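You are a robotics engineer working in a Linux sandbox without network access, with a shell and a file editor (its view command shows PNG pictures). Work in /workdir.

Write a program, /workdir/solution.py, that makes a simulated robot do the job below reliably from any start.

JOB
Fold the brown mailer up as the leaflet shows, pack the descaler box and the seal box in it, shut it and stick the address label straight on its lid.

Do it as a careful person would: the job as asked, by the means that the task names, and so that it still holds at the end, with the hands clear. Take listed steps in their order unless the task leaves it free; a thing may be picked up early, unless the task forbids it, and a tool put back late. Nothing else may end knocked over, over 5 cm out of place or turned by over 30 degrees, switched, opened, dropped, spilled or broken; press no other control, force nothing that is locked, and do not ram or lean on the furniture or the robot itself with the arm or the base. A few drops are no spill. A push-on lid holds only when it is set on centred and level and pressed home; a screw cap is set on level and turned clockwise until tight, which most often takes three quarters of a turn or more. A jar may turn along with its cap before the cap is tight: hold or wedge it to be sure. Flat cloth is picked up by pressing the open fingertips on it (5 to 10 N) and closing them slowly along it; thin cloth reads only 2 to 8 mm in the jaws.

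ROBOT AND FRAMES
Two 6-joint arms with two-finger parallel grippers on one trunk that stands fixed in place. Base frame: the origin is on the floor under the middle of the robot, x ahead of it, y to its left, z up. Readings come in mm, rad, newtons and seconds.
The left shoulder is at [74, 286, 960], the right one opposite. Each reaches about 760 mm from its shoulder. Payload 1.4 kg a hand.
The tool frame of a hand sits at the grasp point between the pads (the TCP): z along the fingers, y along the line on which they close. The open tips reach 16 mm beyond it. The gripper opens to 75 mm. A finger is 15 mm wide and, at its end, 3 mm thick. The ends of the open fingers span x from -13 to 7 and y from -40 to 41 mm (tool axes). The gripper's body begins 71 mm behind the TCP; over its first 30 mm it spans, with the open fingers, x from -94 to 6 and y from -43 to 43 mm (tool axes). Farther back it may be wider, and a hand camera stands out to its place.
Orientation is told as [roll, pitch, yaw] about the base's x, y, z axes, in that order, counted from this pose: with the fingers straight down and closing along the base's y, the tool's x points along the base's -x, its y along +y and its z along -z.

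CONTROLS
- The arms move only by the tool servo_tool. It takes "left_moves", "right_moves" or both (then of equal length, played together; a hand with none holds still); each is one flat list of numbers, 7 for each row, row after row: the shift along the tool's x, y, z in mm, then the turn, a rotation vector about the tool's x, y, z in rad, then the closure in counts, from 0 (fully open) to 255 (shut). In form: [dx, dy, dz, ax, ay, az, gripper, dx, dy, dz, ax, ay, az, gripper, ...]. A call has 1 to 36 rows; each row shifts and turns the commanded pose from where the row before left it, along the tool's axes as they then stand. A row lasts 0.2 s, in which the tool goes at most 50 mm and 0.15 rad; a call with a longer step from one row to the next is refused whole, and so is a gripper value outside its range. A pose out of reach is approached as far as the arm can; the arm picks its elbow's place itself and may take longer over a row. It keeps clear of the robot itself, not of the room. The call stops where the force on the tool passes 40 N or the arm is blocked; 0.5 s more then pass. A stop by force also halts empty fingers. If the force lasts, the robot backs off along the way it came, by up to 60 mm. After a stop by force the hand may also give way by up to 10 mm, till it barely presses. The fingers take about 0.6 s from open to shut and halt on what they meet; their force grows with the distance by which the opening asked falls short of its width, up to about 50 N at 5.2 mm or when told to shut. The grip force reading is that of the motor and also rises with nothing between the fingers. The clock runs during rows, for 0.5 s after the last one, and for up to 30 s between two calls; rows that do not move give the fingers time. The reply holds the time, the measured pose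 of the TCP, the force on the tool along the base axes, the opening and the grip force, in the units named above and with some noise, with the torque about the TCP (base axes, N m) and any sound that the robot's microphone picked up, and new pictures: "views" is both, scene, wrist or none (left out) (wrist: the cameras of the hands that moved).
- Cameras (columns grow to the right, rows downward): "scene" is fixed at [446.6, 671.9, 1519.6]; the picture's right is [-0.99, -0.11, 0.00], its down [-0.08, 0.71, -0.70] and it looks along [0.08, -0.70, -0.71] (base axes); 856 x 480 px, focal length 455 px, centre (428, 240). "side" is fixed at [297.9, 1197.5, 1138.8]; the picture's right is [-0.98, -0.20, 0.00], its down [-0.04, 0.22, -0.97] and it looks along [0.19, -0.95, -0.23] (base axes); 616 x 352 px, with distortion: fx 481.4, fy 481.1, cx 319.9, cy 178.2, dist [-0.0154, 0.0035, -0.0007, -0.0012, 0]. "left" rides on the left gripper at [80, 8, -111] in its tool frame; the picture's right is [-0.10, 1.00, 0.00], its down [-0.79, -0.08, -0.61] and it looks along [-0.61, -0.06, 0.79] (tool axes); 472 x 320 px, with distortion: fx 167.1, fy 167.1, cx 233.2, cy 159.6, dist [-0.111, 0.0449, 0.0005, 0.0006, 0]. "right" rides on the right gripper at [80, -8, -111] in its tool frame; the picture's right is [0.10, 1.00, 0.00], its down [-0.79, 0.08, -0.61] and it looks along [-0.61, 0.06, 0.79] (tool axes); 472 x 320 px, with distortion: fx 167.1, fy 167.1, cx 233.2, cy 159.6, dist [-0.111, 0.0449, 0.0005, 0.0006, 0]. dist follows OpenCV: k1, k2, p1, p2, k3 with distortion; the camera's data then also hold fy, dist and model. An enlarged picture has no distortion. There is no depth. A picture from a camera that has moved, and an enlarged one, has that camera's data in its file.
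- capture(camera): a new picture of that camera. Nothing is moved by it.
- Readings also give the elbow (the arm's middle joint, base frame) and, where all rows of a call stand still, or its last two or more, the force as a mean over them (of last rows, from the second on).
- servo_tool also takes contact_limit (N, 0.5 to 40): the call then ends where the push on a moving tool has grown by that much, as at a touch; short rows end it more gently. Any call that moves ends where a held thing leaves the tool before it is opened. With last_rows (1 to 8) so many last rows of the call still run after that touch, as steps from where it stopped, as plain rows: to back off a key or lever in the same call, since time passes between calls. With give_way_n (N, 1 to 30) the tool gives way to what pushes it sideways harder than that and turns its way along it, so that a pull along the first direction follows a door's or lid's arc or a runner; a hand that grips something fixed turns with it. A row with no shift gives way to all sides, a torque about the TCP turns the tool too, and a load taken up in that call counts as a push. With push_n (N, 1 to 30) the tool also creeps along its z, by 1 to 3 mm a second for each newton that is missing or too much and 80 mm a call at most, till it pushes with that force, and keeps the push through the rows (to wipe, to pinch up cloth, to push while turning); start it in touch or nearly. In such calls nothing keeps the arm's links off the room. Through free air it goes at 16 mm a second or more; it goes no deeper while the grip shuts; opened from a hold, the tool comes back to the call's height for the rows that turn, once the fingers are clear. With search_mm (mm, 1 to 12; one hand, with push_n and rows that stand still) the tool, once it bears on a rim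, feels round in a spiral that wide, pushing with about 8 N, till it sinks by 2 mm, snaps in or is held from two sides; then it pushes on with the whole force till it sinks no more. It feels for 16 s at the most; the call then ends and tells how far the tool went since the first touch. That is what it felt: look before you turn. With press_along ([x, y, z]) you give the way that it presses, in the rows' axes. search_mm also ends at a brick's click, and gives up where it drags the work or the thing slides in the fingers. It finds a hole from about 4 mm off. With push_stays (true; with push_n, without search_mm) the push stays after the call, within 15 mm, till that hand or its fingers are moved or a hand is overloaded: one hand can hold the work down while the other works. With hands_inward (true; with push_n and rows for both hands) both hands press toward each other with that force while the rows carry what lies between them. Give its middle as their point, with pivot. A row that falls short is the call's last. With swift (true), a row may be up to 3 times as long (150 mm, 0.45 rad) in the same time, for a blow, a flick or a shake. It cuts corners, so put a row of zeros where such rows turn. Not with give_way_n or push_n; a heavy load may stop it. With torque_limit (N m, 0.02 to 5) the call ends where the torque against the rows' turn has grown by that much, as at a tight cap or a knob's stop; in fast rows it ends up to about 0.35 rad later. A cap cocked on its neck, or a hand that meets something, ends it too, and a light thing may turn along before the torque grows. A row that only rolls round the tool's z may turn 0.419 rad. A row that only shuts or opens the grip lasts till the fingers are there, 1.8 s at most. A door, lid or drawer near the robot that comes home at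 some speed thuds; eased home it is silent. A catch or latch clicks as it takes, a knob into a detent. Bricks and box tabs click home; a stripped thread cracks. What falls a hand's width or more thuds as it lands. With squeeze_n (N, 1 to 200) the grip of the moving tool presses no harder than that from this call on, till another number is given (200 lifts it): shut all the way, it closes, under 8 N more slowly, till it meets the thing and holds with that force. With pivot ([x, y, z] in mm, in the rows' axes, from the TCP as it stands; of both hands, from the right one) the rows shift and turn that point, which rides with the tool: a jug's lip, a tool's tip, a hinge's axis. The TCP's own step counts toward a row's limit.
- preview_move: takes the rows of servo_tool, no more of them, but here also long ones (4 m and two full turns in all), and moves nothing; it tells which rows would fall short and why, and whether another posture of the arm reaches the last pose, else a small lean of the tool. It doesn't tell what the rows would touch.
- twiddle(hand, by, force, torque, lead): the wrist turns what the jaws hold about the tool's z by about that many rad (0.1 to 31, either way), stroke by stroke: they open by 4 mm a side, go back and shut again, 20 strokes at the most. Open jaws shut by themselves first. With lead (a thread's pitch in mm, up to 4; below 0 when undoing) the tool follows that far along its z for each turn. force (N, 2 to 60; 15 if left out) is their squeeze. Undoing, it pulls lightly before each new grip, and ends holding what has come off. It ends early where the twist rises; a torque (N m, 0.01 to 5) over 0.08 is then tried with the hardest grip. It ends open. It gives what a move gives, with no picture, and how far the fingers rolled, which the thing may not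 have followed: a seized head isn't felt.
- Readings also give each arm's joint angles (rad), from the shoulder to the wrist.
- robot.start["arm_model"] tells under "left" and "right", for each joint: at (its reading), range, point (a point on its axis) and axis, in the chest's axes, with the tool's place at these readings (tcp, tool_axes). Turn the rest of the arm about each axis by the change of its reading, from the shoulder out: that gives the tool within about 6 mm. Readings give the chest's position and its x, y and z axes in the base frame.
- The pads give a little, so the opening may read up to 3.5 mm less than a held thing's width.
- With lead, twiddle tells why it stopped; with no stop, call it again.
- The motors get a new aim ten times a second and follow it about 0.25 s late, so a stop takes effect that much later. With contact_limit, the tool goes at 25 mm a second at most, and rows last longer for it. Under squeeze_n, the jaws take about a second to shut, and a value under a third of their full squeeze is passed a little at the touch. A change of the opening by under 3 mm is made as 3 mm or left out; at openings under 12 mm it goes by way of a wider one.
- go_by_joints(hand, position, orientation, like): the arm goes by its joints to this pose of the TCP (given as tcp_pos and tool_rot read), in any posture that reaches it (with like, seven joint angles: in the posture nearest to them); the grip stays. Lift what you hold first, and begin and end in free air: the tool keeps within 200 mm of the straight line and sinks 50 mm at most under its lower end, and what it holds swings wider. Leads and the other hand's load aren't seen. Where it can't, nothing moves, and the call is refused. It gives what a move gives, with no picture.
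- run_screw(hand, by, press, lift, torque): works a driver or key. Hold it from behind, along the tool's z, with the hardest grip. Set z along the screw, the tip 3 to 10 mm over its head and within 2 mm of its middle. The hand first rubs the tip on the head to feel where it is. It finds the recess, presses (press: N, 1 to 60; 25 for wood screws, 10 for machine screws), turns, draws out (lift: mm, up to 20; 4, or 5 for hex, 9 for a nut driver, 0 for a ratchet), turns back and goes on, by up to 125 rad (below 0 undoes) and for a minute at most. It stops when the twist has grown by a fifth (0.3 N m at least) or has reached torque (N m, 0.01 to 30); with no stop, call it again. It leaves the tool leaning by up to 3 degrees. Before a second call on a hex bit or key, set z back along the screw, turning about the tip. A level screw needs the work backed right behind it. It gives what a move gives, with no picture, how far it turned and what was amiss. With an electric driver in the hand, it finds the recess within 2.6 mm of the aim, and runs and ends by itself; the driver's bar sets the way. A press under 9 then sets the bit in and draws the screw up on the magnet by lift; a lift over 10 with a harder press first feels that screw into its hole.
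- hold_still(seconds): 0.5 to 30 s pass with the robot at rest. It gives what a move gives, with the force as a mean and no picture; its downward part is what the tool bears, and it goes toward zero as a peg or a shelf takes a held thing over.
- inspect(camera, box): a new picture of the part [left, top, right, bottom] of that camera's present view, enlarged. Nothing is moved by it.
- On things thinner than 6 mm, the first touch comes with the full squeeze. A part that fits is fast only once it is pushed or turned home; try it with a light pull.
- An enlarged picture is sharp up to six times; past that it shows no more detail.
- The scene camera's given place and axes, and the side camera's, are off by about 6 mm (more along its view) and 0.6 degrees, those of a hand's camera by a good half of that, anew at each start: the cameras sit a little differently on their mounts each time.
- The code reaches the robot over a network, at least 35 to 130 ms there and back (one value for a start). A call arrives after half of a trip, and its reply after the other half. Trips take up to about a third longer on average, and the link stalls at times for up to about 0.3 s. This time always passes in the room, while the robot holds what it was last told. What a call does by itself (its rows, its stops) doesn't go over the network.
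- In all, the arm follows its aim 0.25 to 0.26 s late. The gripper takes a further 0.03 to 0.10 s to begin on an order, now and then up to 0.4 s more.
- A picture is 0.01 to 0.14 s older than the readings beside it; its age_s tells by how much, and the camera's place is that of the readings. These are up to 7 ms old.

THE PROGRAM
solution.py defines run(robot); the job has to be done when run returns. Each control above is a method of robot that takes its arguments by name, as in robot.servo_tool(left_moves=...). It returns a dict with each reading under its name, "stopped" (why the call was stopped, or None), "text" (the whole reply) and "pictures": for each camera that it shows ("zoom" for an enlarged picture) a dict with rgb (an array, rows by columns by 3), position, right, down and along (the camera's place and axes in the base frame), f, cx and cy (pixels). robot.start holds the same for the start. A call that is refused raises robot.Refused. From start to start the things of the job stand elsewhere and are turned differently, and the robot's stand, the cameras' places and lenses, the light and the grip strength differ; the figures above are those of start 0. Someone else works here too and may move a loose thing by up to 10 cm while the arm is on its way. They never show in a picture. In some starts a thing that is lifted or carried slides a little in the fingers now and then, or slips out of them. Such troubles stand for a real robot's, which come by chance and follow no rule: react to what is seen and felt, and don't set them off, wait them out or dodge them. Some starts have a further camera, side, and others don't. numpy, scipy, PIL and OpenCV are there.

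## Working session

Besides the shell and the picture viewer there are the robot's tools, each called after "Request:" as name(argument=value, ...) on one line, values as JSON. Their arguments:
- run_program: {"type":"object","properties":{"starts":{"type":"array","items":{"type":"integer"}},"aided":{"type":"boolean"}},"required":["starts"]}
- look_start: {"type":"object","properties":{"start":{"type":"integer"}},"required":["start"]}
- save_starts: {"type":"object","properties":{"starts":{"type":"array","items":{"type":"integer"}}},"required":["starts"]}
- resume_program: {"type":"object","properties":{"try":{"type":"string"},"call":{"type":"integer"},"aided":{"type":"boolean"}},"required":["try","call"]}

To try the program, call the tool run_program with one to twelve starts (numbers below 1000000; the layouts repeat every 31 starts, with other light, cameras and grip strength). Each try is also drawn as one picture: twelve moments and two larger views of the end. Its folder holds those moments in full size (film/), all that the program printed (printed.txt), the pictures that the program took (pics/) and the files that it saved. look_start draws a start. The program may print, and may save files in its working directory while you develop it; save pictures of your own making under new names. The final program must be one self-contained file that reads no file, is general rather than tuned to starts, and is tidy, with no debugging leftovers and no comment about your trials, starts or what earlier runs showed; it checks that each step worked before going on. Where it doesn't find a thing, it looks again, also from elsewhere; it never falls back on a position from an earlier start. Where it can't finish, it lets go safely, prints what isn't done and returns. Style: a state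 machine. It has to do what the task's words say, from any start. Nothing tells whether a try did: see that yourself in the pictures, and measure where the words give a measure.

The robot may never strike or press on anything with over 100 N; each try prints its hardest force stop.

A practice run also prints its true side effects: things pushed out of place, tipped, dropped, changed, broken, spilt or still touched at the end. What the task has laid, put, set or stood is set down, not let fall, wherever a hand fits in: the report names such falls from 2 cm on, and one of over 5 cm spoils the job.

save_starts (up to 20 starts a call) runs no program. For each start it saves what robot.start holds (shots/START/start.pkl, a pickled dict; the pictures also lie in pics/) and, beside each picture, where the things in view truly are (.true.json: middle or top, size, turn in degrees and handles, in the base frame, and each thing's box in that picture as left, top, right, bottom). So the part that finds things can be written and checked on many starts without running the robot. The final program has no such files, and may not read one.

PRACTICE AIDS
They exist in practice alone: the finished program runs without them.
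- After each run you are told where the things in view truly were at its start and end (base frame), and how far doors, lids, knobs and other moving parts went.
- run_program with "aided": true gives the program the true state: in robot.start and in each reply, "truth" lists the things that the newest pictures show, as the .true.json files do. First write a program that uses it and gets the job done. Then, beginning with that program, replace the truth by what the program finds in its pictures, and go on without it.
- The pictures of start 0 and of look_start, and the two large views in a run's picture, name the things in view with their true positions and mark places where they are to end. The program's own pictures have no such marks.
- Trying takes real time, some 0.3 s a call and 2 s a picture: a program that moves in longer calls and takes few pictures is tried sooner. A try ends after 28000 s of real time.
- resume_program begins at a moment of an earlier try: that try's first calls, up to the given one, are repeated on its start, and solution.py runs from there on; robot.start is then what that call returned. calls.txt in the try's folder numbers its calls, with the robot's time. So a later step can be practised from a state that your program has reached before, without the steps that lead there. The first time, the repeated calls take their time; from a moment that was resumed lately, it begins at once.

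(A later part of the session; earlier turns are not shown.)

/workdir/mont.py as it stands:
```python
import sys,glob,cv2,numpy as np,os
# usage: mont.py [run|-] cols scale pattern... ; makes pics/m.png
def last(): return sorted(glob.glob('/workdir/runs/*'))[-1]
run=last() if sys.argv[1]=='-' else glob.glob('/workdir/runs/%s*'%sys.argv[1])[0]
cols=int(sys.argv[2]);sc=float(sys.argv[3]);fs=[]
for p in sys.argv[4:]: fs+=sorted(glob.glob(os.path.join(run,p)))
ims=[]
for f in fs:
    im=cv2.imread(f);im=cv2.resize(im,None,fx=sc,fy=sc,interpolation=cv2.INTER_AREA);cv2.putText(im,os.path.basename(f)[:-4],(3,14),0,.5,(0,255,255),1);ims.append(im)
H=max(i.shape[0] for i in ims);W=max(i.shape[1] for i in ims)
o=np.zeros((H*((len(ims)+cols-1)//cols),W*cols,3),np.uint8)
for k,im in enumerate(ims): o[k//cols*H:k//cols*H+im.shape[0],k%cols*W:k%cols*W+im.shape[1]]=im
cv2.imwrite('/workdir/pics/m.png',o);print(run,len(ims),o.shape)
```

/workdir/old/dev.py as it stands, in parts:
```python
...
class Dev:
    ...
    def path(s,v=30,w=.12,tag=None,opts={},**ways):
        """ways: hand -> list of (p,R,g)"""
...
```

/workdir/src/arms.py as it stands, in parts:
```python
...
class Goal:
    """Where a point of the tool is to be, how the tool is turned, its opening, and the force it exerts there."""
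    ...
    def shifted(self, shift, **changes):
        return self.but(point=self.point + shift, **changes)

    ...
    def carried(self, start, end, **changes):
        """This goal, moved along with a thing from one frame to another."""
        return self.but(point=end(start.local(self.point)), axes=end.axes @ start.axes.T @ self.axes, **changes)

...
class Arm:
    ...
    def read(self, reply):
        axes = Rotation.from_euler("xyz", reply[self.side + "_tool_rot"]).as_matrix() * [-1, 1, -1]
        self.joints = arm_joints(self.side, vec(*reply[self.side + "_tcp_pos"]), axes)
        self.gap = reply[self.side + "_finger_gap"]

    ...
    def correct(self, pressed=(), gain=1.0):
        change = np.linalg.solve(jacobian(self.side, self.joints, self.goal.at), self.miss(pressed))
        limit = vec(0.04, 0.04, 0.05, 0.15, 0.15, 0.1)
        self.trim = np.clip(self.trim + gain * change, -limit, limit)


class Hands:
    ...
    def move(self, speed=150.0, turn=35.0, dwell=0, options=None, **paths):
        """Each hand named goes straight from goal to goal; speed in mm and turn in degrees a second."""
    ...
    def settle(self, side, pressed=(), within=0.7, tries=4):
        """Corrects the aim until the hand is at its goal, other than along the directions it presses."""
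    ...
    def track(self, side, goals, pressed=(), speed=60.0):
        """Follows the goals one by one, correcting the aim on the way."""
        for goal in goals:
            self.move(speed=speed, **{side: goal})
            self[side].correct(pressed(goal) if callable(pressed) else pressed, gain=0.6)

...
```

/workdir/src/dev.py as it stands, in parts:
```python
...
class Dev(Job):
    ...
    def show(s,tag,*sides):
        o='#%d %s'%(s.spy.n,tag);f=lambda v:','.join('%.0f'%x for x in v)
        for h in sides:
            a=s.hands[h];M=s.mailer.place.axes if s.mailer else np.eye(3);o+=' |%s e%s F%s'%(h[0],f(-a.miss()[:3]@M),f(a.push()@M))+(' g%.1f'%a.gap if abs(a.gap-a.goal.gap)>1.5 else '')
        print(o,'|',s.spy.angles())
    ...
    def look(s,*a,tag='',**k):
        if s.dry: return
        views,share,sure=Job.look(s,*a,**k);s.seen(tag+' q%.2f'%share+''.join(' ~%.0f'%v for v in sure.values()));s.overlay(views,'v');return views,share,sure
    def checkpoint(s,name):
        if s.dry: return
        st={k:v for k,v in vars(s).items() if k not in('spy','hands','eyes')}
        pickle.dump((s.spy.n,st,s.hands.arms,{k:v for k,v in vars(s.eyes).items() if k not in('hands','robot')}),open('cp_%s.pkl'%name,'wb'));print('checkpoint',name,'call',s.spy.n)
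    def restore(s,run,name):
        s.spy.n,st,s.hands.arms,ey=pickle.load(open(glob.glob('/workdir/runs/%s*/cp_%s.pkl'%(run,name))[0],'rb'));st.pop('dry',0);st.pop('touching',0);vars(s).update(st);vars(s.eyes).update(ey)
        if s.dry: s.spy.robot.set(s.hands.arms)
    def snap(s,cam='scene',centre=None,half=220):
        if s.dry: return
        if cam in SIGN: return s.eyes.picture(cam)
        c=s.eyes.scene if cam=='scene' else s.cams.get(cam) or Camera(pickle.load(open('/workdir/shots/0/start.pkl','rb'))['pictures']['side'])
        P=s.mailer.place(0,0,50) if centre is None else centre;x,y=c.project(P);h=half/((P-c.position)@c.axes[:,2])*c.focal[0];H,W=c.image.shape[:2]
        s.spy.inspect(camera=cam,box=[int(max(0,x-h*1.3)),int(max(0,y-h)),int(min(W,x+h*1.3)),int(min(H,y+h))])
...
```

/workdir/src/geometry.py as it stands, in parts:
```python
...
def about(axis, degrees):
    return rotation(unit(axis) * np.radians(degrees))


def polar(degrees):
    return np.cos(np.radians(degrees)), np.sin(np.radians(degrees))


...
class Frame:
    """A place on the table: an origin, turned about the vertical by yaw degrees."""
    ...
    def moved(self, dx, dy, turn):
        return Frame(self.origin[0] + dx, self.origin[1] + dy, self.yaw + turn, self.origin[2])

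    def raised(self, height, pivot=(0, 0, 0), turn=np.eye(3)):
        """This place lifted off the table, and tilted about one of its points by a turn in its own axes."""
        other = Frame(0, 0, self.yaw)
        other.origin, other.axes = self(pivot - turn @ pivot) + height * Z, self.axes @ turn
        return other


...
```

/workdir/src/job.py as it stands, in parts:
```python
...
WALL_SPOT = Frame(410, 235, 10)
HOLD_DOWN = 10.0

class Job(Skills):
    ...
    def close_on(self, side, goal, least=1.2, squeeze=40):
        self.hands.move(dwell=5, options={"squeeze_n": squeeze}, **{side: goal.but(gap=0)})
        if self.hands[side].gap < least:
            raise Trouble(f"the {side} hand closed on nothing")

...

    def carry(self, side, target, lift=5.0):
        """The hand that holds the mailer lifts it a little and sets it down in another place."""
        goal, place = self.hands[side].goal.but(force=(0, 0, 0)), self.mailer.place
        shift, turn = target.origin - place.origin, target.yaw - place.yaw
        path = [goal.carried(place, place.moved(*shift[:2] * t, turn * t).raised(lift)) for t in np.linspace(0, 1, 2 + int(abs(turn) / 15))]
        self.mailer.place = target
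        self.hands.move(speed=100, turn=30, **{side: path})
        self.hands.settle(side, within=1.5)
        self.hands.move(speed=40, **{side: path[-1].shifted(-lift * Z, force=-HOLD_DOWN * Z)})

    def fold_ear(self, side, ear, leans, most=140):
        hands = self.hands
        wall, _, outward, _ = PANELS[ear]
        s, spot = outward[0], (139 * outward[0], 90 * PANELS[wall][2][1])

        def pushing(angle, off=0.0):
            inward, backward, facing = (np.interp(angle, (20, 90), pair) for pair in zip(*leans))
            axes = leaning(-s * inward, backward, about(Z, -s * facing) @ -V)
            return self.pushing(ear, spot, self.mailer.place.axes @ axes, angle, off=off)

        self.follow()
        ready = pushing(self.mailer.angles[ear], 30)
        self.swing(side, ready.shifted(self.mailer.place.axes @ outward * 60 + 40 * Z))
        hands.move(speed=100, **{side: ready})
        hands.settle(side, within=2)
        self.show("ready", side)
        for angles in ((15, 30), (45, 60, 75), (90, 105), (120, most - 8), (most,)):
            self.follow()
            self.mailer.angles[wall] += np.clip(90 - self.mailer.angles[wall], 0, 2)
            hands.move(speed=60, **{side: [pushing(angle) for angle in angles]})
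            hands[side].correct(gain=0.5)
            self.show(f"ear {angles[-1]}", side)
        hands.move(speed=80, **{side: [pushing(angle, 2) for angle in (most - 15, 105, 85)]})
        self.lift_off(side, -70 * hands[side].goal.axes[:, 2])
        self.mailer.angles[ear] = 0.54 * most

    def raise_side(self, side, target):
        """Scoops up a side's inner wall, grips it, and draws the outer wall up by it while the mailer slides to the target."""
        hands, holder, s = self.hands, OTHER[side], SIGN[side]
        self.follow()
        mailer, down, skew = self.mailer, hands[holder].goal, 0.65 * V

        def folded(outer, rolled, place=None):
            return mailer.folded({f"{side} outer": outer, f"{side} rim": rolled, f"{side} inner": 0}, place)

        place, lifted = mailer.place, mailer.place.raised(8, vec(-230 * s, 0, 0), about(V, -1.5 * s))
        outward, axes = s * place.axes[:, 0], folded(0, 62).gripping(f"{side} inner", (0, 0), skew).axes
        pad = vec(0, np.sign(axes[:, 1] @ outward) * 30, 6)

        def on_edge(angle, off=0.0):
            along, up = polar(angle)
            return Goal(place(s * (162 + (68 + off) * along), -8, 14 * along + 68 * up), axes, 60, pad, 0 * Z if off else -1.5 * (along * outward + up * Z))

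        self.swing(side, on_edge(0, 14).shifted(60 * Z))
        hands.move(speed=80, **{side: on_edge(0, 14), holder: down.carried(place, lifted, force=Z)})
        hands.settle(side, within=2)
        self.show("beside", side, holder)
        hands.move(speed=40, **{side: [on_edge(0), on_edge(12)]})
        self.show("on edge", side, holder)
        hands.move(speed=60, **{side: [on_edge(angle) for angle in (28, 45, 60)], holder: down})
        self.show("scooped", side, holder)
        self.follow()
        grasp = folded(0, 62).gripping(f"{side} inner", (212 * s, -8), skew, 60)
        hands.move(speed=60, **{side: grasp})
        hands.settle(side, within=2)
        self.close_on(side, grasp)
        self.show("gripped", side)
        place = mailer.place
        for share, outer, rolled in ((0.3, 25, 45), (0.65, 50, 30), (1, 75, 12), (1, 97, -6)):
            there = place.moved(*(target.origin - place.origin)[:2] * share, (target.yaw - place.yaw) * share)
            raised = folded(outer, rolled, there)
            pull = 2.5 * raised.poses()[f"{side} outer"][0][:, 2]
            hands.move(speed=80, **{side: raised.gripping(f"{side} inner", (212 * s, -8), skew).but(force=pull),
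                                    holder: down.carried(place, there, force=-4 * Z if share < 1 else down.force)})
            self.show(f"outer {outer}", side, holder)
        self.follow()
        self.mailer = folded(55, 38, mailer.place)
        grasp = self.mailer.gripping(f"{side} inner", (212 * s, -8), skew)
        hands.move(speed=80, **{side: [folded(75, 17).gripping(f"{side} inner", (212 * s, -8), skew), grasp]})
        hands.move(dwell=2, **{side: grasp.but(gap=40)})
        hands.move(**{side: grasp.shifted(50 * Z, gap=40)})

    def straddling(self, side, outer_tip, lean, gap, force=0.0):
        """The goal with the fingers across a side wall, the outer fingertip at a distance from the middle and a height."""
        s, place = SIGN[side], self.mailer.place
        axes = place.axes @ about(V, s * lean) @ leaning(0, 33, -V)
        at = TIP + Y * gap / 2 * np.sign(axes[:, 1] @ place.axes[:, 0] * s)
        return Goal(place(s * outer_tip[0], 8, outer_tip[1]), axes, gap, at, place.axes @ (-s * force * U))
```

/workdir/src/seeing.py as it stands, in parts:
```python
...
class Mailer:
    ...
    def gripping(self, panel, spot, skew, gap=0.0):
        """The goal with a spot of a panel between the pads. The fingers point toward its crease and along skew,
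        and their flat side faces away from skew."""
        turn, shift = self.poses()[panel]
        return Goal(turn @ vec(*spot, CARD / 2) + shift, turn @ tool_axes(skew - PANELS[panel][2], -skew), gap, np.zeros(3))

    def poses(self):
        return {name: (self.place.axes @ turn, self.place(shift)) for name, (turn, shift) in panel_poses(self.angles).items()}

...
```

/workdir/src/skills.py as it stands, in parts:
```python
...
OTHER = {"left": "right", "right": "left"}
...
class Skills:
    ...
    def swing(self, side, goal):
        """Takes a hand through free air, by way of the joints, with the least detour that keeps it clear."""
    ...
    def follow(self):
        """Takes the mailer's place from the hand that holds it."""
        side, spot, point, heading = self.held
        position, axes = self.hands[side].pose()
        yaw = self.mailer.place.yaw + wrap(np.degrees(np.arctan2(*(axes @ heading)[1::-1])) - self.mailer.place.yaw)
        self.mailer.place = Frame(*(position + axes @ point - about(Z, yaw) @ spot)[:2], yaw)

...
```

```bash
cd /workdir && python3 - <<'E'
import re
s=open('src/job.py').read()
a=s.index('    def carry(');b=s.index('    def fold_ear(')
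s=s[:a]+'''    def carry(self, side, target, lift=5.0, helped=False):
        """The hand that holds the mailer lifts it a little and sets it down in another place; the other may go along."""
        hands, place = self.hands, self.mailer.place
        goals = {side: hands[side].goal.but(force=(0, 0, 0))}
        if helped:
            goals[OTHER[side]] = hands[OTHER[side]].goal
        shift, turn = target.origin - place.origin, target.yaw - place.yaw
        places = [place.moved(*shift[:2] * t, turn * t).raised(lift) for t in np.linspace(0, 1, 2 + int(abs(turn) / 15))]
        self.mailer.place = target
        hands.move(speed=100, turn=30, **{hand: [goal.carried(place, there) for there in places] for hand, goal in goals.items()})
        hands.settle(side, within=1.5)
        goals[side] = goals[side].but(force=-HOLD_DOWN * Z)
        hands.move(speed=40, **{hand: goal.carried(place, target) for hand, goal in goals.items()})

'''+s[b:]
a=s.index('    def raise_side(');b=s.index('    def straddling(')
s=s[:a]+'''    def raise_side(self, side, target):
        """Scoops up a side's inner wall, grips it, and draws the outer wall up by it while the mailer slides to the target."""
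        hands, holder, s = self.hands, OTHER[side], SIGN[side]
        self.follow()
        down, place, skew, inner = hands[holder].goal, self.mailer.place, 0.65 * V, f"{side} inner"

        def folded(outer, rolled):
            return self.mailer.folded({f"{side} outer": outer, f"{side} rim": rolled / 2, inner: rolled / 2})

        outward, axes = s * place.axes[:, 0], folded(8, 54).gripping(inner, (0, 0), skew).axes

        def on_edge(angle, gap, off=0.0):
            along, up = polar(angle)
            force = min(1.6, angle / 15) * (along * Z - up * outward) - 1.5 * along * (along * outward + up * Z)
            return Goal(place(s * (164 + (66 + off) * along), -8, 14 - 4 * up + 66 * up), axes, gap,
                        vec(0, np.sign(axes[:, 1] @ outward) * gap / 2, 6), 0 * Z if off else force)

        self.swing(side, on_edge(0, 60, 14).shifted(60 * Z))
        lifted = place.raised(8, vec(-230 * s, 0, 0), about(V, -1.5 * s))
        hands.move(speed=80, **{side: on_edge(0, 60, 14), holder: down.carried(place, lifted, force=Z)})
        hands.settle(side, within=2)
        self.show("beside", side, holder)
        hands.move(speed=40, **{side: [on_edge(0, 60), on_edge(14, 60)]})
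        self.show("on edge", side, holder)
        hands.move(speed=60, **{side: on_edge(30, 60), holder: down})
        for angle, gap in ((30, 60), (45, 50), (60, 40), (68, 30)):
            hands.track(side, [on_edge(angle, gap)])
            self.show(f"scooped {angle}", side, holder)

        def pulling(outer, rolled, gap=0.0, force=0.0):
            state = folded(outer, rolled)
            return state.gripping(inner, (214 * s, -8), skew, gap).but(force=force * state.poses()[f"{side} outer"][0][:, 2])

        self.follow()
        hands.track(side, [pulling(5, 57, 26)])
        hands.settle(side, within=2)
        self.show("round", side)
        self.close_on(side, pulling(5, 57))
        self.show("gripped", side)
        hands[side].trim = np.zeros(6)
        hands.move(speed=60, **{side: [pulling(20, 48, force=1.5), pulling(35, 38, force=2)]})
        self.show("pulled", side, holder)
        self.carry(holder, target, helped=True)
        self.show("carried", side, holder)
        for outer, rolled in ((55, 25), (75, 12), (88, 2), (96, -4)):
            self.follow()
            hands.move(speed=60, **{side: pulling(outer, rolled, force=1.5 + outer / 60)})
            turn = folded(outer, rolled).poses()[f"{side} outer"][0]
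            hands[side].correct([turn[:, 0], turn[:, 1]], gain=0.6)
            self.show(f"outer {outer}", side, holder)
        hands[side].trim = np.zeros(6)
        hands.move(speed=80, **{side: [pulling(75, 12, force=1), pulling(55, 25)]})
        hands.move(dwell=2, **{side: pulling(55, 25, 40)})
        hands.move(**{side: pulling(55, 25, 40).shifted(50 * Z)})
        self.mailer = folded(48, 22)

'''+s[b:]
s=s.replace('HOLD_DOWN = 10.0','HOLD_DOWN = 15.0')
open('src/job.py','w').write(s)
E
cat > solution.py <<'E'
import sys; sys.path.insert(0,'/workdir/src')
from dev import *
@experiment
def run(d):
    d.restore('047_start0','E');H=d.hands
    d.touching=('front','right front ear');d.fold_ear('right','right front ear',((50,20,25),(50,28,25)),122);d.show('ear2','left','right')
    d.touching=tuple(PANELS);d.carry('left',Frame(400,335,-86))
    d.touching=('front','right inner','right outer','right rim')
    d.raise_side('right',Frame(395,238,-78));d.show('released');d.snap('side')
    d.look({'back':8,'lid':8,'right outer':10,'right rim':10,'right inner':10},4);d.checkpoint('S')
    for k in ((180,58,48,55),(140,47,48,55,1),(124,51,45,55,2),(110,55,40,55,3),(99,56,35,55,3),(99,55,25,52,3),(99,50,12,50,3),(99,42,0,44,3),(99,28,0,32,3)):
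        g=d.straddling('right',k[:2],*k[2:])
        if len(k)==4: H.move(right=g.shifted(70*Z));H.move(right=g);H.settle('right',within=2)
        else: H.track('right',[g],pressed=[d.mailer.place.axes[:,0]] if k[0]<100 else ())
        d.show('roll %s'%(k,),'right','left')
        if k[0]<100: d.snap('side',d.mailer.place(90,0,50),120)
    H.heard='';H.move(dwell=6,options=dict(squeeze_n=40),right=d.straddling('right',(95,25),0,0));d.show('pinched','right','left');print('click' in H.heard);d.snap('side',d.mailer.place(90,0,50),120)
    g=d.straddling('right',(107,25),0,24);H.move(dwell=3,right=g);H.move(right=g.shifted(70*Z));d.show('out','right');d.snap('side',d.mailer.place(90,0,50),120);d.snap()
    d.checkpoint('R')
E
python3 mock.py 0
```

```text
MOCK fold_ear 132 {'right board': -15}
mock done
```

Request:
resume_program(try="047_start0", call=245, aided=true)

```text
start 0: the program ran to its end; ended at 483 s after 67 calls; force stops 0; side effects: sp box front is still touched; picture: runs/048_start0/film.png
truly, at the start (base frame, mm): brown mailer middle [424.0, 115.0, 741.0], turned -84.0 degrees; descaler box middle [561.0, -416.0, 762.0], turned -17.0 degrees; brown mailer inside top [428.0, 115.0, 743.0], turned -84.0 degrees; seal box middle [586.0, -335.0, 761.0], turned -17.0 degrees; address label middle [616.0, -241.0, 827.0], turned -17.0 degrees; brown mailer right front ear middle [345.0, -16.0, 741.0], turned to -0.0 degrees (shut 90.0, open 0.0); brown mailer front wall middle [332.0, 106.0, 741.0], turned to 0.0 degrees (shut 90.0, open 0.0); brown mailer right outer wall middle [437.0, -15.0, 741.0], turned to 0.0 degrees (shut 90.0, open 0.0); brown mailer right wall top middle [440.0, -49.0, 741.0], turned to 0.0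 degrees (shut 90.0, open 0.0); brown mailer left front ear middle [321.0, 228.0, 741.0], turned to -0.0 degrees (shut 90.0, open 0.0); brown mailer right inner wall middle [443.0, -84.0, 741.0], turned to 0.0 degrees (shut 90.0, open 0.0); brown mailer left outer wall middle [412.0, 244.0, 741.0], turned to 0.0 degrees (shut 90.0, open 0.0); brown mailer right back ear middle [527.0, 2.0, 741.0], turned to 0.0 degrees (shut 90.0, open 0.0); brown mailer back wall middle [517.0, 124.0, 741.0], turned to -0.0 degrees (shut 90.0, open 0.0); brown mailer left wall top middle [408.0, 279.0, 741.0], turned to 0.0 degrees (shut 90.0, open 0.0); brown mailer left inner wall middle [405.0, 313.0, 741.0], turned to 0.0 degrees (shut 90.0, open 0.0)
truly, at the end (base frame, mm): brown mailer middle [404.0, 237.0, 741.0], turned -76.0 degrees; descaler box middle [561.0, -416.0, 762.0], turned -17.0 degrees; brown mailer inside top [407.0, 237.0, 743.0], turned -76.0 degrees; seal box middle [586.0, -335.0, 761.0], turned -17.0 degrees; address label middle [616.0, -241.0, 827.0], turned -17.0 degrees; brown mailer left front ear middle [315.0, 341.0, 772.0], turned to -1.0 degrees (shut 90.0, open 0.0); brown mailer front wall middle [344.0, 222.0, 773.0], turned to 89.7 degrees (shut 90.0, open 0.0); brown mailer right front ear middle [393.0, 126.0, 772.0], turned to 68.3 degrees (shut 90.0, open 0.0); brown mailer right back ear middle [482.0, 148.0, 781.0], turned to 69.5 degrees (shut 90.0, open 0.0); brown mailer right outer wall middle [434.0, 110.0, 746.0], turned to 7.3 degrees (shut 90.0, open 0.0); brown mailer right wall top middle [442.0, 77.0, 751.0], turned to 16.0 degrees (shut 90.0, open 0.0); brown mailer left outer wall middle [373.0, 363.0, 742.0], turned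 to 0.6 degrees (shut 90.0, open 0.0); brown mailer right inner wall middle [449.0, 46.0, 765.0], turned to 0.0 degrees (shut 90.0, open 0.0); brown mailer left wall top middle [365.0, 397.0, 742.0], turned to -0.0 degrees (shut 90.0, open 0.0); brown mailer right lid wing middle [567.0, 162.0, 834.0], turned to -0.0 degrees (shut 90.0, open 0.0); brown mailer back wall middle [479.0, 255.0, 769.0], turned to 58.7 degrees (shut 90.0, open 0.0)
truly, parts that move: brown mailer right front ear turns from 90 (shut) to 0 (open) degrees: -0 at the start, -1 to 142.4 on the way, 68.3 at the end; brown mailer front wall turns from 90 (shut) to 0 (open) degrees: 0 at the start, 0 to 91.5 on the way, 89.7 at the end; brown mailer right outer wall turns from 90 (shut) to 0 (open) degrees: 0 at the start, 0 to 90.4 on the way, 7.3 at the end; brown mailer right wall top turns from 90 (shut) to 0 (open) degrees: 0 at the start, 0 to 41.2 on the way, 16 at the end; brown mailer left front ear turns from 90 (shut) to 0 (open) degrees: -0 at the start, -1 to -0 on the way, -1 at the end; brown mailer right inner wall turns from 90 (shut) to 0 (open) degrees: 0 at the start, -5.7 to 15.4 on the way, 0 at the end; brown mailer left outer wall turns from 90 (shut) to 0 (open) degrees: 0 at the start, 0 to 1.1 on the way, 0.6 at the end; brown mailer right back ear turns from 90 (shut) to 0 (open) degrees: 0 at the start, -7.1 to 135.9 on the way, 69.5 at the end
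-2,-1,3 g2.1 |l e3,-2,-1 F-1,-2,-12 g2.7 | 401,235,742 y-78 B=58 F=87 lbe=-4 lfe=-1 rbe=69 rfe=79 RI=9 RO=28 RT=36
#279 outer 55 |r e-5,1,-1 F-0,-1,3 g2.1 |l e3,-0,-2 F-1,-2,-11 g2.3 | 402,235,742 y-78 B=58 F=90 lbe=-4 lfe=-1 rbe=70 rfe=87 RI=1 RO=58 RT=17
#280 outer 75 |r e-2,-2,-3 F-2,-0,1 g2.1 |l e3,-0,-2 F-1,-2,-11 g2.3 | 403,236,742 y-77 B=58 F=89 lbe=-4 lfe=-1 rbe=81 rfe=88 RI=-1 RO=75 RT=12
#281 outer 88 |r e2,-3,-3 F-2,-0,1 g2.1 |l e2,0,-2 F-1,-1,-12 g2.3 | 403,237,742 y-76 B=58 F=89 lbe=-4 lfe=-1 rbe=87 rfe=89 RI=-3 RO=85 RT=8
#282 outer 96 |r e6,-3,-3 F-4,-0,-0 g2.1 |l e2,0,-2 F-0,-1,-12 g2.3 | 404,238,742 y-76 B=58 F=89 lbe=-4 lfe=-1 rbe=91 rfe=90 RI=-5 RO=90 RT=9
#285 released | 404,238,742 y-76 B=58 F=89 lbe=-4 lfe=-1 rbe=69 rfe=86 RI=2 RO=42 RT=20
   seen  q0.77 ~1 ~1 ~1 ~13 ~13 [405.6 234.7] -76.6 front=90 back=58 lid=-19 flap=-1 lfe=-2 lbe=-2 rfe=66 rbe=73 ro=43 rr=13 ri=8
checkpoint S call 289
#293 roll (180, 58, 48, 55) |r e1,-1,-1 F0,-0,0 |l e2,0,-1 F-0,-1,-12 g2.3 | 404,238,741 y-76 B=58 F=89 lbe=-4 lfe=-1 rbe=69 rfe=82 RO=21 RT=15
#294 roll (140, 47, 48, 55, 1) |r e2,0,-3 F-1,1,-1 |l e2,0,-1 F-0,-1,-12 g2.3 | 404,238,741 y-76 B=58 F=89 lbe?-4 lfe=-1 rbe=69 rfe=81 RO=21 RT=15
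#295 roll (124, 51, 45, 55, 2) |r e-8,-2,2 F-0,-0,-0 |l e2,0,-1 F-0,-1,-12 g2.3 | 404,238,741 y-76 B=58 F=89 lbe?-4 lfe=-1 rbe=69 rfe=82 RO=22 RT=15
#296 roll (110, 55, 40, 55, 3) |r e-11,-1,8 F-0,0,-1 |l e2,0,-1 F-0,-1,-12 g2.3 | 404,238,741 y-76 B=58 F=89 lbe?-4 lfe=-1 rbe=69 rfe=82 RO=23 RT=15
#297 roll (99, 56, 35, 55, 3) |r e-4,-0,5 F-1,1,-1 |l e2,0,-1 F-0,-1,-12 g2.3 | 404,238,741 y-76 B=58 F=89 lbe?-4 lfe=-1 rbe=69 rfe=82 RO=24 RT=15
#299 roll (99, 55, 25, 52, 3) |r e-5,0,2 F-0,0,-1 |l e2,0,-1 F-0,-1,-12 g2.3 | 404,238,741 y-76 B=58 F=89 lbe?-4 lfe=-1 rbe=69 rfe=82 RO=24 RT=15
#301 roll (99, 50, 12, 50, 3) |r e-6,1,2 F-0,0,-0 |l e2,0,-1 F-0,-1,-12 g2.3 | 404,238,741 y-76 B=58 F=89 lbe?-4 lfe=-1 rbe=69 rfe=82 RO=25 RT=15
#303 roll (99, 42, 0, 44, 3) |r e-5,2,1 F0,-0,0 |l e1,0,-1 F-0,-1,-12 g2.3 | 404,238,741 y-76 B=58 F=89 lbe=-4 lfe=-1 rbe=69 rfe=83 RO=25 RT=15
#305 roll (99, 28, 0, 32, 3) |r e-11,-1,-0 F-0,0,-0 |l e2,0,-1 F-0,-1,-12 g2.3 | 404,238,741 y-76 B=58 F=89 lbe=-4 lfe=-1 rbe=69 rfe=83 RO=26 RT=15
#307 pinched |r e-6,1,1 F2,-0,-1 |l e2,0,-1 F-0,-1,-12 g2.3 | 404,238,741 y-76 B=58 F=89 lbe=-4 lfe=-1 rbe=69 rfe=82 RO=23 RT=15
False
#310 out |r e16,-6,-15 F1,-1,2 | 404,237,741 y-76 B=58 F=89 lbe?-4 lfe=-1 rbe=69 rfe=68 RO=7 RT=16
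checkpoint R call 312
```

```bash
cd /workdir && head -26 runs/048_start0/printed.txt | cut -c1-190; python3 mont.py 048 4 0.75 'pics/3[3-9]*zoom.png'; ls runs/048_start0/pics | grep png
```

```text
#248 ready |r e-1,-0,-0 F2,-1,2 | 409,304,742 y-92 B=58 F=90 lbe=-7 lfe=-1 rbe=69 rfe=72
#249 ear 30 |r e0,9,4 F0,-0,0 | 409,304,742 y-92 B=58 F=90 lbe=-7 lfe=-1 rbe=69 rfe=72
#250 ear 75 |r e-2,-2,3 F-0,0,0 | 409,304,742 y-92 B=58 F=90 lbe=-7 lfe=-1 rbe=69 rfe=78
#251 ear 105 |r e1,-2,-1 F-1,-0,-0 | 409,304,742 y-92 B=58 F=90 lbe=-7 lfe=-1 rbe=69 rfe=105
#252 ear 114 |r e-2,-3,-2 F1,-0,1 | 409,304,742 y-92 B=58 F=90 lbe=-7 lfe=-1 rbe=69 rfe=119
#253 ear 122 |r e2,1,-1 F-2,0,-1 | 409,304,742 y-92 B=58 F=90 lbe=-7 lfe=-1 rbe=69 rfe=119
#255 ear2 |l e-2,-0,-1 F1,-0,-7 g2.3 |r e-2,-4,-5 F3,-1,2 | 409,304,742 y-92 B=58 F=90 lbe=-7 lfe=-1 rbe=69 rfe=72
#261 beside |r e0,2,1 F-0,1,-1 |l e-3,-3,0 F1,0,2 g2.3 | 396,340,750 y-86 t7 B=58 F=84 lbe?-6 lfe=-1 LO=1 rbe=69 rfe=72
#262 on edge |r e0,1,-5 F-0,-1,2 |l e-3,-3,1 F1,0,1 g2.3 | 396,341,750 y-86 t7 B=58 F=84 lbe?-6 lfe=-1 LO=1 rbe=69 rfe=72 RO=3 RT=1
#264 scooped 30 |r e-1,0,-7 F1,-2,4 |l e-6,-5,-2 F1,-0,-12 g2.3 | 394,344,741 y-85 B=58 F=90 lbe=-4 lfe=-1 rbe=69 rfe=72 RI=8 RO=7 RT=8
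#265 scooped 45 |r e2,0,-5 F0,-2,4 |l e-6,-5,-2 F1,-0,-12 g2.3 | 394,344,741 y-85 B=58 F=89 lbe=-4 lfe=-1 rbe=69 rfe=72 RI=13 RO=8 RT=15
#266 scooped 60 |r e4,0,-4 F-0,-2,3 |l e-6,-5,-2 F1,-0,-12 g2.3 | 394,344,741 y-85 B=58 F=89 lbe=-4 lfe=-1 rbe=69 rfe=72 RI=14 RO=9 RT=27
#267 scooped 68 |r e2,-1,1 F-1,-1,2 |l e-6,-5,-2 F1,-0,-12 g2.3 | 394,344,741 y-85 B=58 F=89 lbe=-4 lfe=-1 rbe=69 rfe=73 RI=15 RO=9 RT=37
#272 round |r e-1,-2,-0 F1,-1,3 | 394,344,741 y-85 B=58 F=90 lbe=-4 lfe=-1 rbe=69 rfe=72 RI=9 RO=7 RT=30
#273 gripped |r e-3,-2,1 F0,-1,2 g2.1 | 394,344,741 y-85 B=58 F=90 lbe=-4 lfe=-1 rbe=69 rfe=72 RI=15 RO=8 RT=37
#274 pulled |r e8,2,-14 F-0,-2,5 g2.1 |l e-4,-5,-1 F0,-1,-13 g2.7 | 397,342,743 y-84 t1 B=58 F=87 lbe=-4 lfe=-1 LO=1 rbe=69 rfe=74 RI=12 RO=19 RT=41
#278 carried |r e10,0,-7 F-2,-1,3 g2.1 |l e3,-2,-1 F-1,-2,-12 g2.7 | 401,235,742 y-78 B=58 F=87 lbe=-4 lfe=-1 rbe=69 rfe=79 RI=9 RO=28 RT=36
#279 outer 55 |r e-5,1,-1 F-0,-1,3 g2.1 |l e3,-0,-2 F-1,-2,-11 g2.3 | 402,235,742 y-78 B=58 F=90 lbe=-4 lfe=-1 rbe=70 rfe=87 RI=1 RO=58 RT=17
#280 outer 75 |r e-2,-2,-3 F-2,-0,1 g2.1 |l e3,-0,-2 F-1,-2,-11 g2.3 | 403,236,742 y-77 B=58 F=89 lbe=-4 lfe=-1 rbe=81 rfe=88 RI=-1 RO=75 RT=12
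#281 outer 88 |r e2,-3,-3 F-2,-0,1 g2.1 |l e2,0,-2 F-1,-1,-12 g2.3 | 403,237,742 y-76 B=58 F=89 lbe=-4 lfe=-1 rbe=87 rfe=89 RI=-3 RO=85 RT=8
#282 outer 96 |r e6,-3,-3 F-4,-0,-0 g2.1 |l e2,0,-2 F-0,-1,-12 g2.3 | 404,238,742 y-76 B=58 F=89 lbe=-4 lfe=-1 rbe=91 rfe=90 RI=-5 RO=90 RT=9
#285 released | 404,238,742 y-76 B=58 F=89 lbe=-4 lfe=-1 rbe=69 rfe=86 RI=2 RO=42 RT=20
   seen  q0.77 ~1 ~1 ~1 ~13 ~13 [405.6 234.7] -76.6 front=90 back=58 lid=-19 flap=-1 lfe=-2 lbe=-2 rfe=66 rbe=73 ro=43 rr=13 ri=8
checkpoint S call 289
#293 roll (180, 58, 48, 55) |r e1,-1,-1 F0,-0,0 |l e2,0,-1 F-0,-1,-12 g2.3 | 404,238,741 y-76 B=58 F=89 lbe=-4 lfe=-1 rbe=69 rfe=82 RO=21 RT=15
#294 roll (140, 47, 48, 55, 1) |r e2,0,-3 F-1,1,-1 |l e2,0,-1 F-0,-1,-12 g2.3 | 404,238,741 y-76 B=58 F=89 lbe?-4 lfe=-1 rbe=69 rfe=81 RO=21 RT=15
/workdir/runs/048_start0 9 (1080, 2568, 3)
286_right.png
329_zoom.png
330_zoom.png
331_left.png
332_right.png
342_zoom.png
344_zoom.png
346_zoom.png
348_zoom.png
350_zoom.png
352_zoom.png
355_zoom.png
356_zoom.png
```

View /workdir/pics/m.png

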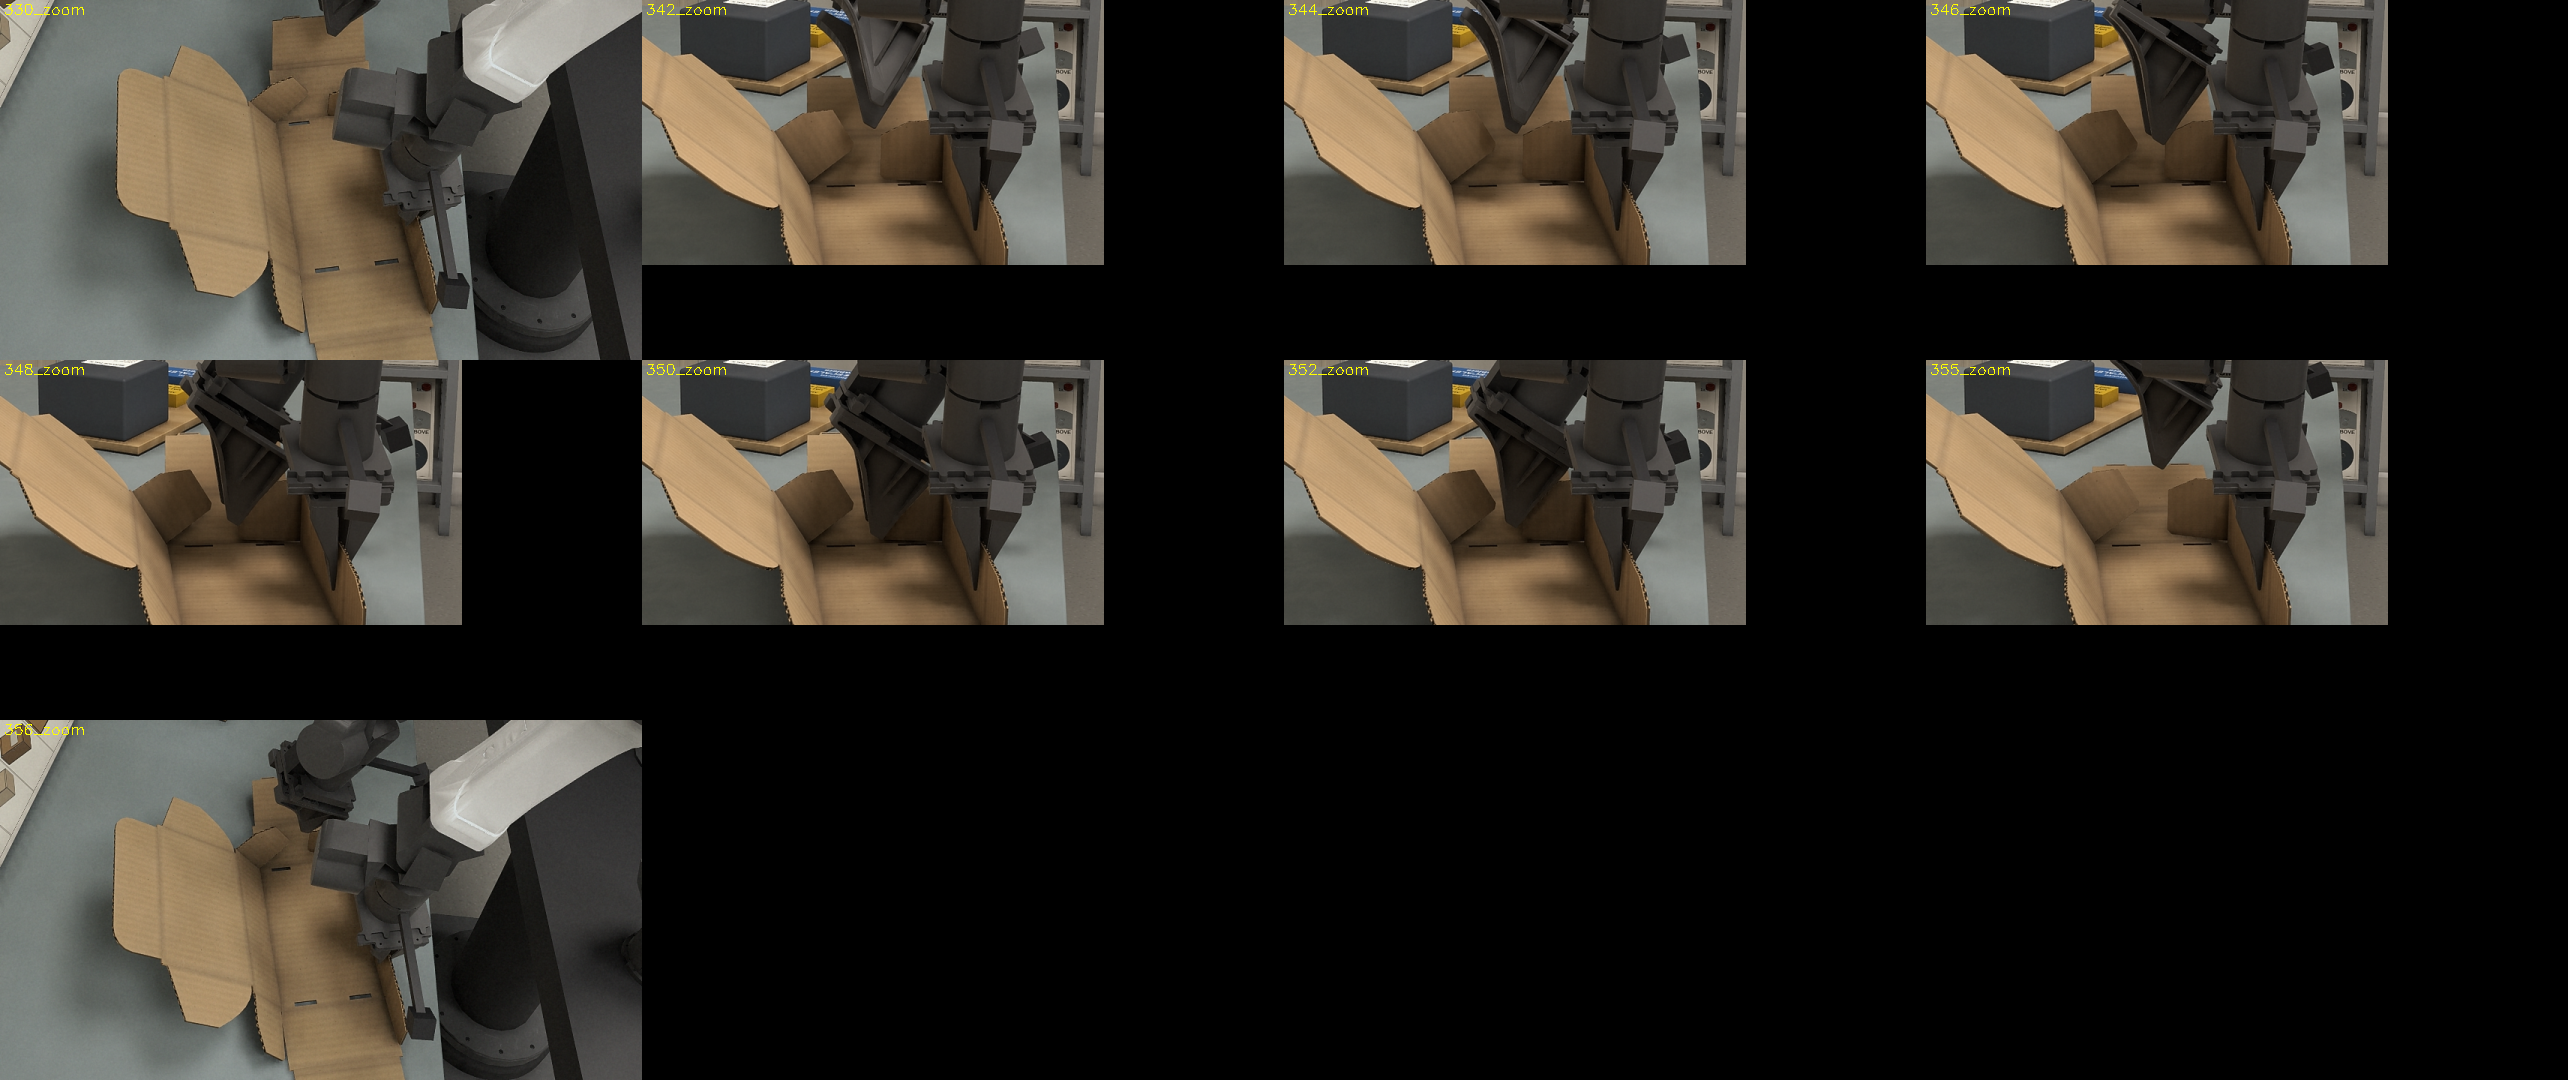

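```bash
cd /workdir
cat > solution.py <<'E'
import sys; sys.path.insert(0,'/workdir/src')
from dev import *
@experiment
def run(d):
    d.restore('048_start0','S');H=d.hands
    d.touching=('front','right inner','right outer','right rim')
    g=d.straddling('right',(212,72),25,30);H.move(right=[H['right'].goal.shifted(15*Z),g.shifted(55*Z),g]);H.settle('right',within=2);d.show('start','right')
    for k in ((187,64,35,45,.5),(152,47,48,55,1),(124,48,45,55,2),(110,52,40,55,3),(99,54,35,55,3),(99,54,25,52,3),(99,50,12,50,3),(99,42,0,44,3),(99,28,0,32,3)):
        g=d.straddling('right',k[:2],*k[2:])
        H.track('right',[g],pressed=[d.mailer.place.axes[:,0]] if k[0]<100 else ())
        d.show('roll %s'%(k,),'right','left')
        if k[0]<100: d.snap('side',d.mailer.place(90,0,50),120)
    H.heard='';H.move(dwell=6,options=dict(squeeze_n=40),right=d.straddling('right',(95,25),0,0));d.show('pinched','right','left');print('click' in H.heard);d.snap('side',d.mailer.place(90,0,50),120)
    g=d.straddling('right',(107,25),0,24);H.move(dwell=3,right=g);H.move(right=g.shifted(70*Z));d.show('out','right');d.snap('side',d.mailer.place(90,0,50),120);d.snap()
    d.checkpoint('R')
E
python3 mock.py 0
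```

```text
MOCK run 10 {'right board': -1}
MOCK run 10 {'arms(aim)': -1, 'arms': 0}
MOCK run 10 {'arms(aim)': 3}
mock done
```

Request:
resume_program(try="048_start0", call=289, aided=true)

```text
start 0: the program ran to its end; ended at 482 s after 23 calls; force stops 0; side effects: sp box front is still touched; sp box right inner is still touched; picture: runs/049_start0/film.png
truly, at the start (base frame, mm): brown mailer middle [424.0, 115.0, 741.0], turned -84.0 degrees; descaler box middle [561.0, -416.0, 762.0], turned -17.0 degrees; brown mailer inside top [428.0, 115.0, 743.0], turned -84.0 degrees; seal box middle [586.0, -335.0, 761.0], turned -17.0 degrees; address label middle [616.0, -241.0, 827.0], turned -17.0 degrees; brown mailer right front ear middle [345.0, -16.0, 741.0], turned to -0.0 degrees (shut 90.0, open 0.0); brown mailer front wall middle [332.0, 106.0, 741.0], turned to 0.0 degrees (shut 90.0, open 0.0); brown mailer right outer wall middle [437.0, -15.0, 741.0], turned to 0.0 degrees (shut 90.0, open 0.0); brown mailer right wall top middle [440.0, -49.0, 741.0], turned to 0.0 degrees (shut 90.0, open 0.0); brown mailer left front ear middle [321.0, 228.0, 741.0], turned to -0.0 degrees (shut 90.0, open 0.0); brown mailer right inner wall middle [443.0, -84.0, 741.0], turned to 0.0 degrees (shut 90.0, open 0.0); brown mailer left outer wall middle [412.0, 244.0, 741.0], turned to 0.0 degrees (shut 90.0, open 0.0); brown mailer right back ear middle [527.0, 2.0, 741.0], turned to 0.0 degrees (shut 90.0, open 0.0); brown mailer back wall middle [517.0, 124.0, 741.0], turned to -0.0 degrees (shut 90.0, open 0.0); brown mailer left wall top middle [408.0, 279.0, 741.0], turned to 0.0 degrees (shut 90.0, open 0.0); brown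 mailer left inner wall middle [405.0, 313.0, 741.0], turned to 0.0 degrees (shut 90.0, open 0.0)
truly, at the end (base frame, mm): brown mailer middle [405.0, 243.0, 742.0], turned -74.0 degrees; descaler box middle [561.0, -416.0, 762.0], turned -17.0 degrees; brown mailer inside top [408.0, 245.0, 743.0], turned -74.0 degrees; seal box middle [586.0, -335.0, 761.0], turned -17.0 degrees; address label middle [616.0, -241.0, 827.0], turned -17.0 degrees; brown mailer right inner wall middle [428.0, 159.0, 814.0], turned to 62.6 degrees (shut 90.0, open 0.0); brown mailer right wall top middle [437.0, 129.0, 804.0], turned to 35.7 degrees (shut 90.0, open 0.0); brown mailer left front ear middle [312.0, 344.0, 772.0], turned to -1.0 degrees (shut 90.0, open 0.0); brown mailer front wall middle [345.0, 227.0, 773.0], turned to 89.9 degrees (shut 90.0, open 0.0); brown mailer right outer wall middle [434.0, 138.0, 771.0], turned to 70.0 degrees (shut 90.0, open 0.0); brown mailer right front ear middle [398.0, 142.0, 772.0], turned to 88.3 degrees (shut 90.0, open 0.0); brown mailer right back ear middle [482.0, 161.0, 781.0], turned to 78.7 degrees (shut 90.0, open 0.0); brown mailer left outer wall middle [369.0, 369.0, 742.0], turned to 0.5 degrees (shut 90.0, open 0.0); brown mailer left wall top middle [360.0, 402.0, 742.0], turned to -0.0 degrees (shut 90.0, open 0.0); brown mailer back wall middle [478.0, 264.0, 769.0], turned to 61.7 degrees (shut 90.0, open 0.0); brown mailer right lid wing middle [566.0, 174.0, 838.0], turned to -0.0 degrees (shut 90.0, open 0.0)
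truly, parts that move: brown mailer right front ear turns from 90 (shut) to 0 (open) degrees: -0 at the start, -0 to 119.8 on the way, 88.3 at the end; brown mailer front wall turns from 90 (shut) to 0 (open) degrees: 0 at the start, 0 to 90.4 on the way, 89.9 at the end; brown mailer right outer wall turns from 90 (shut) to 0 (open) degrees: 0 at the start, 0 to 90.8 on the way, 70 at the end; brown mailer right wall top turns from 90 (shut) to 0 (open) degrees: 0 at the start, 0 to 43.4 on the way, 35.7 at the end; brown mailer left front ear turns from 90 (shut) to 0 (open) degrees: -0 at the start, -1 to -0 on the way, -1 at the end; brown mailer right inner wall turns from 90 (shut) to 0 (open) degrees: 0 at the start, -5.7 to 73.4 on the way, 62.6 at the end; brown mailer left outer wall turns from 90 (shut) to 0 (open) degrees: 0 at the start, 0 to 1.1 on the way, 0.5 at the end; brown mailer right back ear turns from 90 (shut) to 0 (open) degrees: 0 at the start, 0 to 97.4 on the way, 78.7 at the end
#292 start |r e0,0,1 F0,0,-0 | 404,238,742 y-76 B=58 F=89 lbe=-4 lfe=-1 rbe=69 rfe=86 RI=2 RO=42 RT=20
#293 roll (187, 64, 35, 45, 0.5) |r e2,5,3 F-1,-0,-0 |l e1,0,-2 F-0,-1,-12 g2.3 | 404,238,742 y-76 B=58 F=89 lbe?-4 lfe=-1 rbe=69 rfe=87 RI=2 RO=53 RT=20
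#294 roll (152, 47, 48, 55, 1) |r e2,3,3 F-2,0,-1 |l e2,0,-2 F-0,-1,-12 g2.3 | 404,238,742 y-76 B=58 F=89 lbe?-4 lfe=-1 rbe=81 rfe=88 RI=2 RO=75 RT=23
#295 roll (124, 48, 45, 55, 2) |r e2,-2,-0 F-4,2,-2 |l e2,0,-2 F-0,-1,-12 g2.3 | 404,238,741 y-76 B=58 F=89 lbe?-4 lfe=-1 rbe=95 rfe=90 RI=7 RO=90 RT=35
#296 roll (110, 52, 40, 55, 3) |r e-7,3,10 F-3,1,-2 |l e1,0,-2 F-0,-1,-12 g2.3 | 404,238,742 y-76 B=59 F=89 lbe?-4 lfe=-1 rbe=96 rfe=90 RI=12 RO=90 RT=43
#297 roll (99, 54, 35, 55, 3) |r e3,3,7 F-5,2,-4 |l e1,0,-2 F-0,-1,-12 g2.3 | 404,238,741 y-76 B=59 F=89 lbe?-4 lfe=-1 rbe=97 rfe=90 RI=22 RO=90 RT=42
#299 roll (99, 54, 25, 52, 3) |r e2,4,9 F-4,2,-4 |l e1,0,-1 F-0,-1,-12 g2.3 | 404,239,741 y-75 B=59 F=89 lbe?-4 lfe=-1 rbe=96 rfe=90 RI=39 RO=90 RT=37
#301 roll (99, 50, 12, 50, 3) |r e-0,7,16 F-4,2,-6 |l e0,0,-2 F-0,-1,-12 g2.3 | 405,241,741 y-75 B=59 F=89 lbe?-4 lfe=-1 rbe=95 rfe=90 RI=64 RO=90 RT=25
#303 roll (99, 42, 0, 44, 3) |r e-3,6,30 F-4,4,-10 |l e0,-0,-2 F-0,-1,-12 g2.3 | 405,242,741 y-75 B=60 F=89 lbe?-4 lfe=-1 rbe=95 rfe=96 RI=73 RO=90 RT=21
#305 roll (99, 28, 0, 32, 3) |r e-6,9,45 F-6,7,-15 g33.6 |l e-1,0,-2 F-0,-1,-12 g2.3 | 405,243,741 y-74 B=61 F=89 lbe?-4 lfe=-1 rbe=95 rfe=102 RI=69 RO=90 RT=26
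#307 pinched |r e-9,18,51 F-5,7,-16 |l e-1,0,-2 F0,-1,-12 g2.3 | 405,244,741 y-74 B=61 F=89 lbe?-4 lfe=-1 rbe=95 rfe=90 RI=54 RO=90 RT=36
False
#310 out |r e-3,-1,-9 F-1,0,-4 | 405,244,742 y-74 B=61 F=89 lbe?-4 lfe=-1 rbe=79 rfe=88 RI=56 RO=71 RT=33
checkpoint R call 312
```

```bash
cd /workdir && python3 mont.py 049 4 0.75 'pics/*zoom.png'
```

```text
/workdir/runs/049_start0 8 (720, 2568, 3)
```

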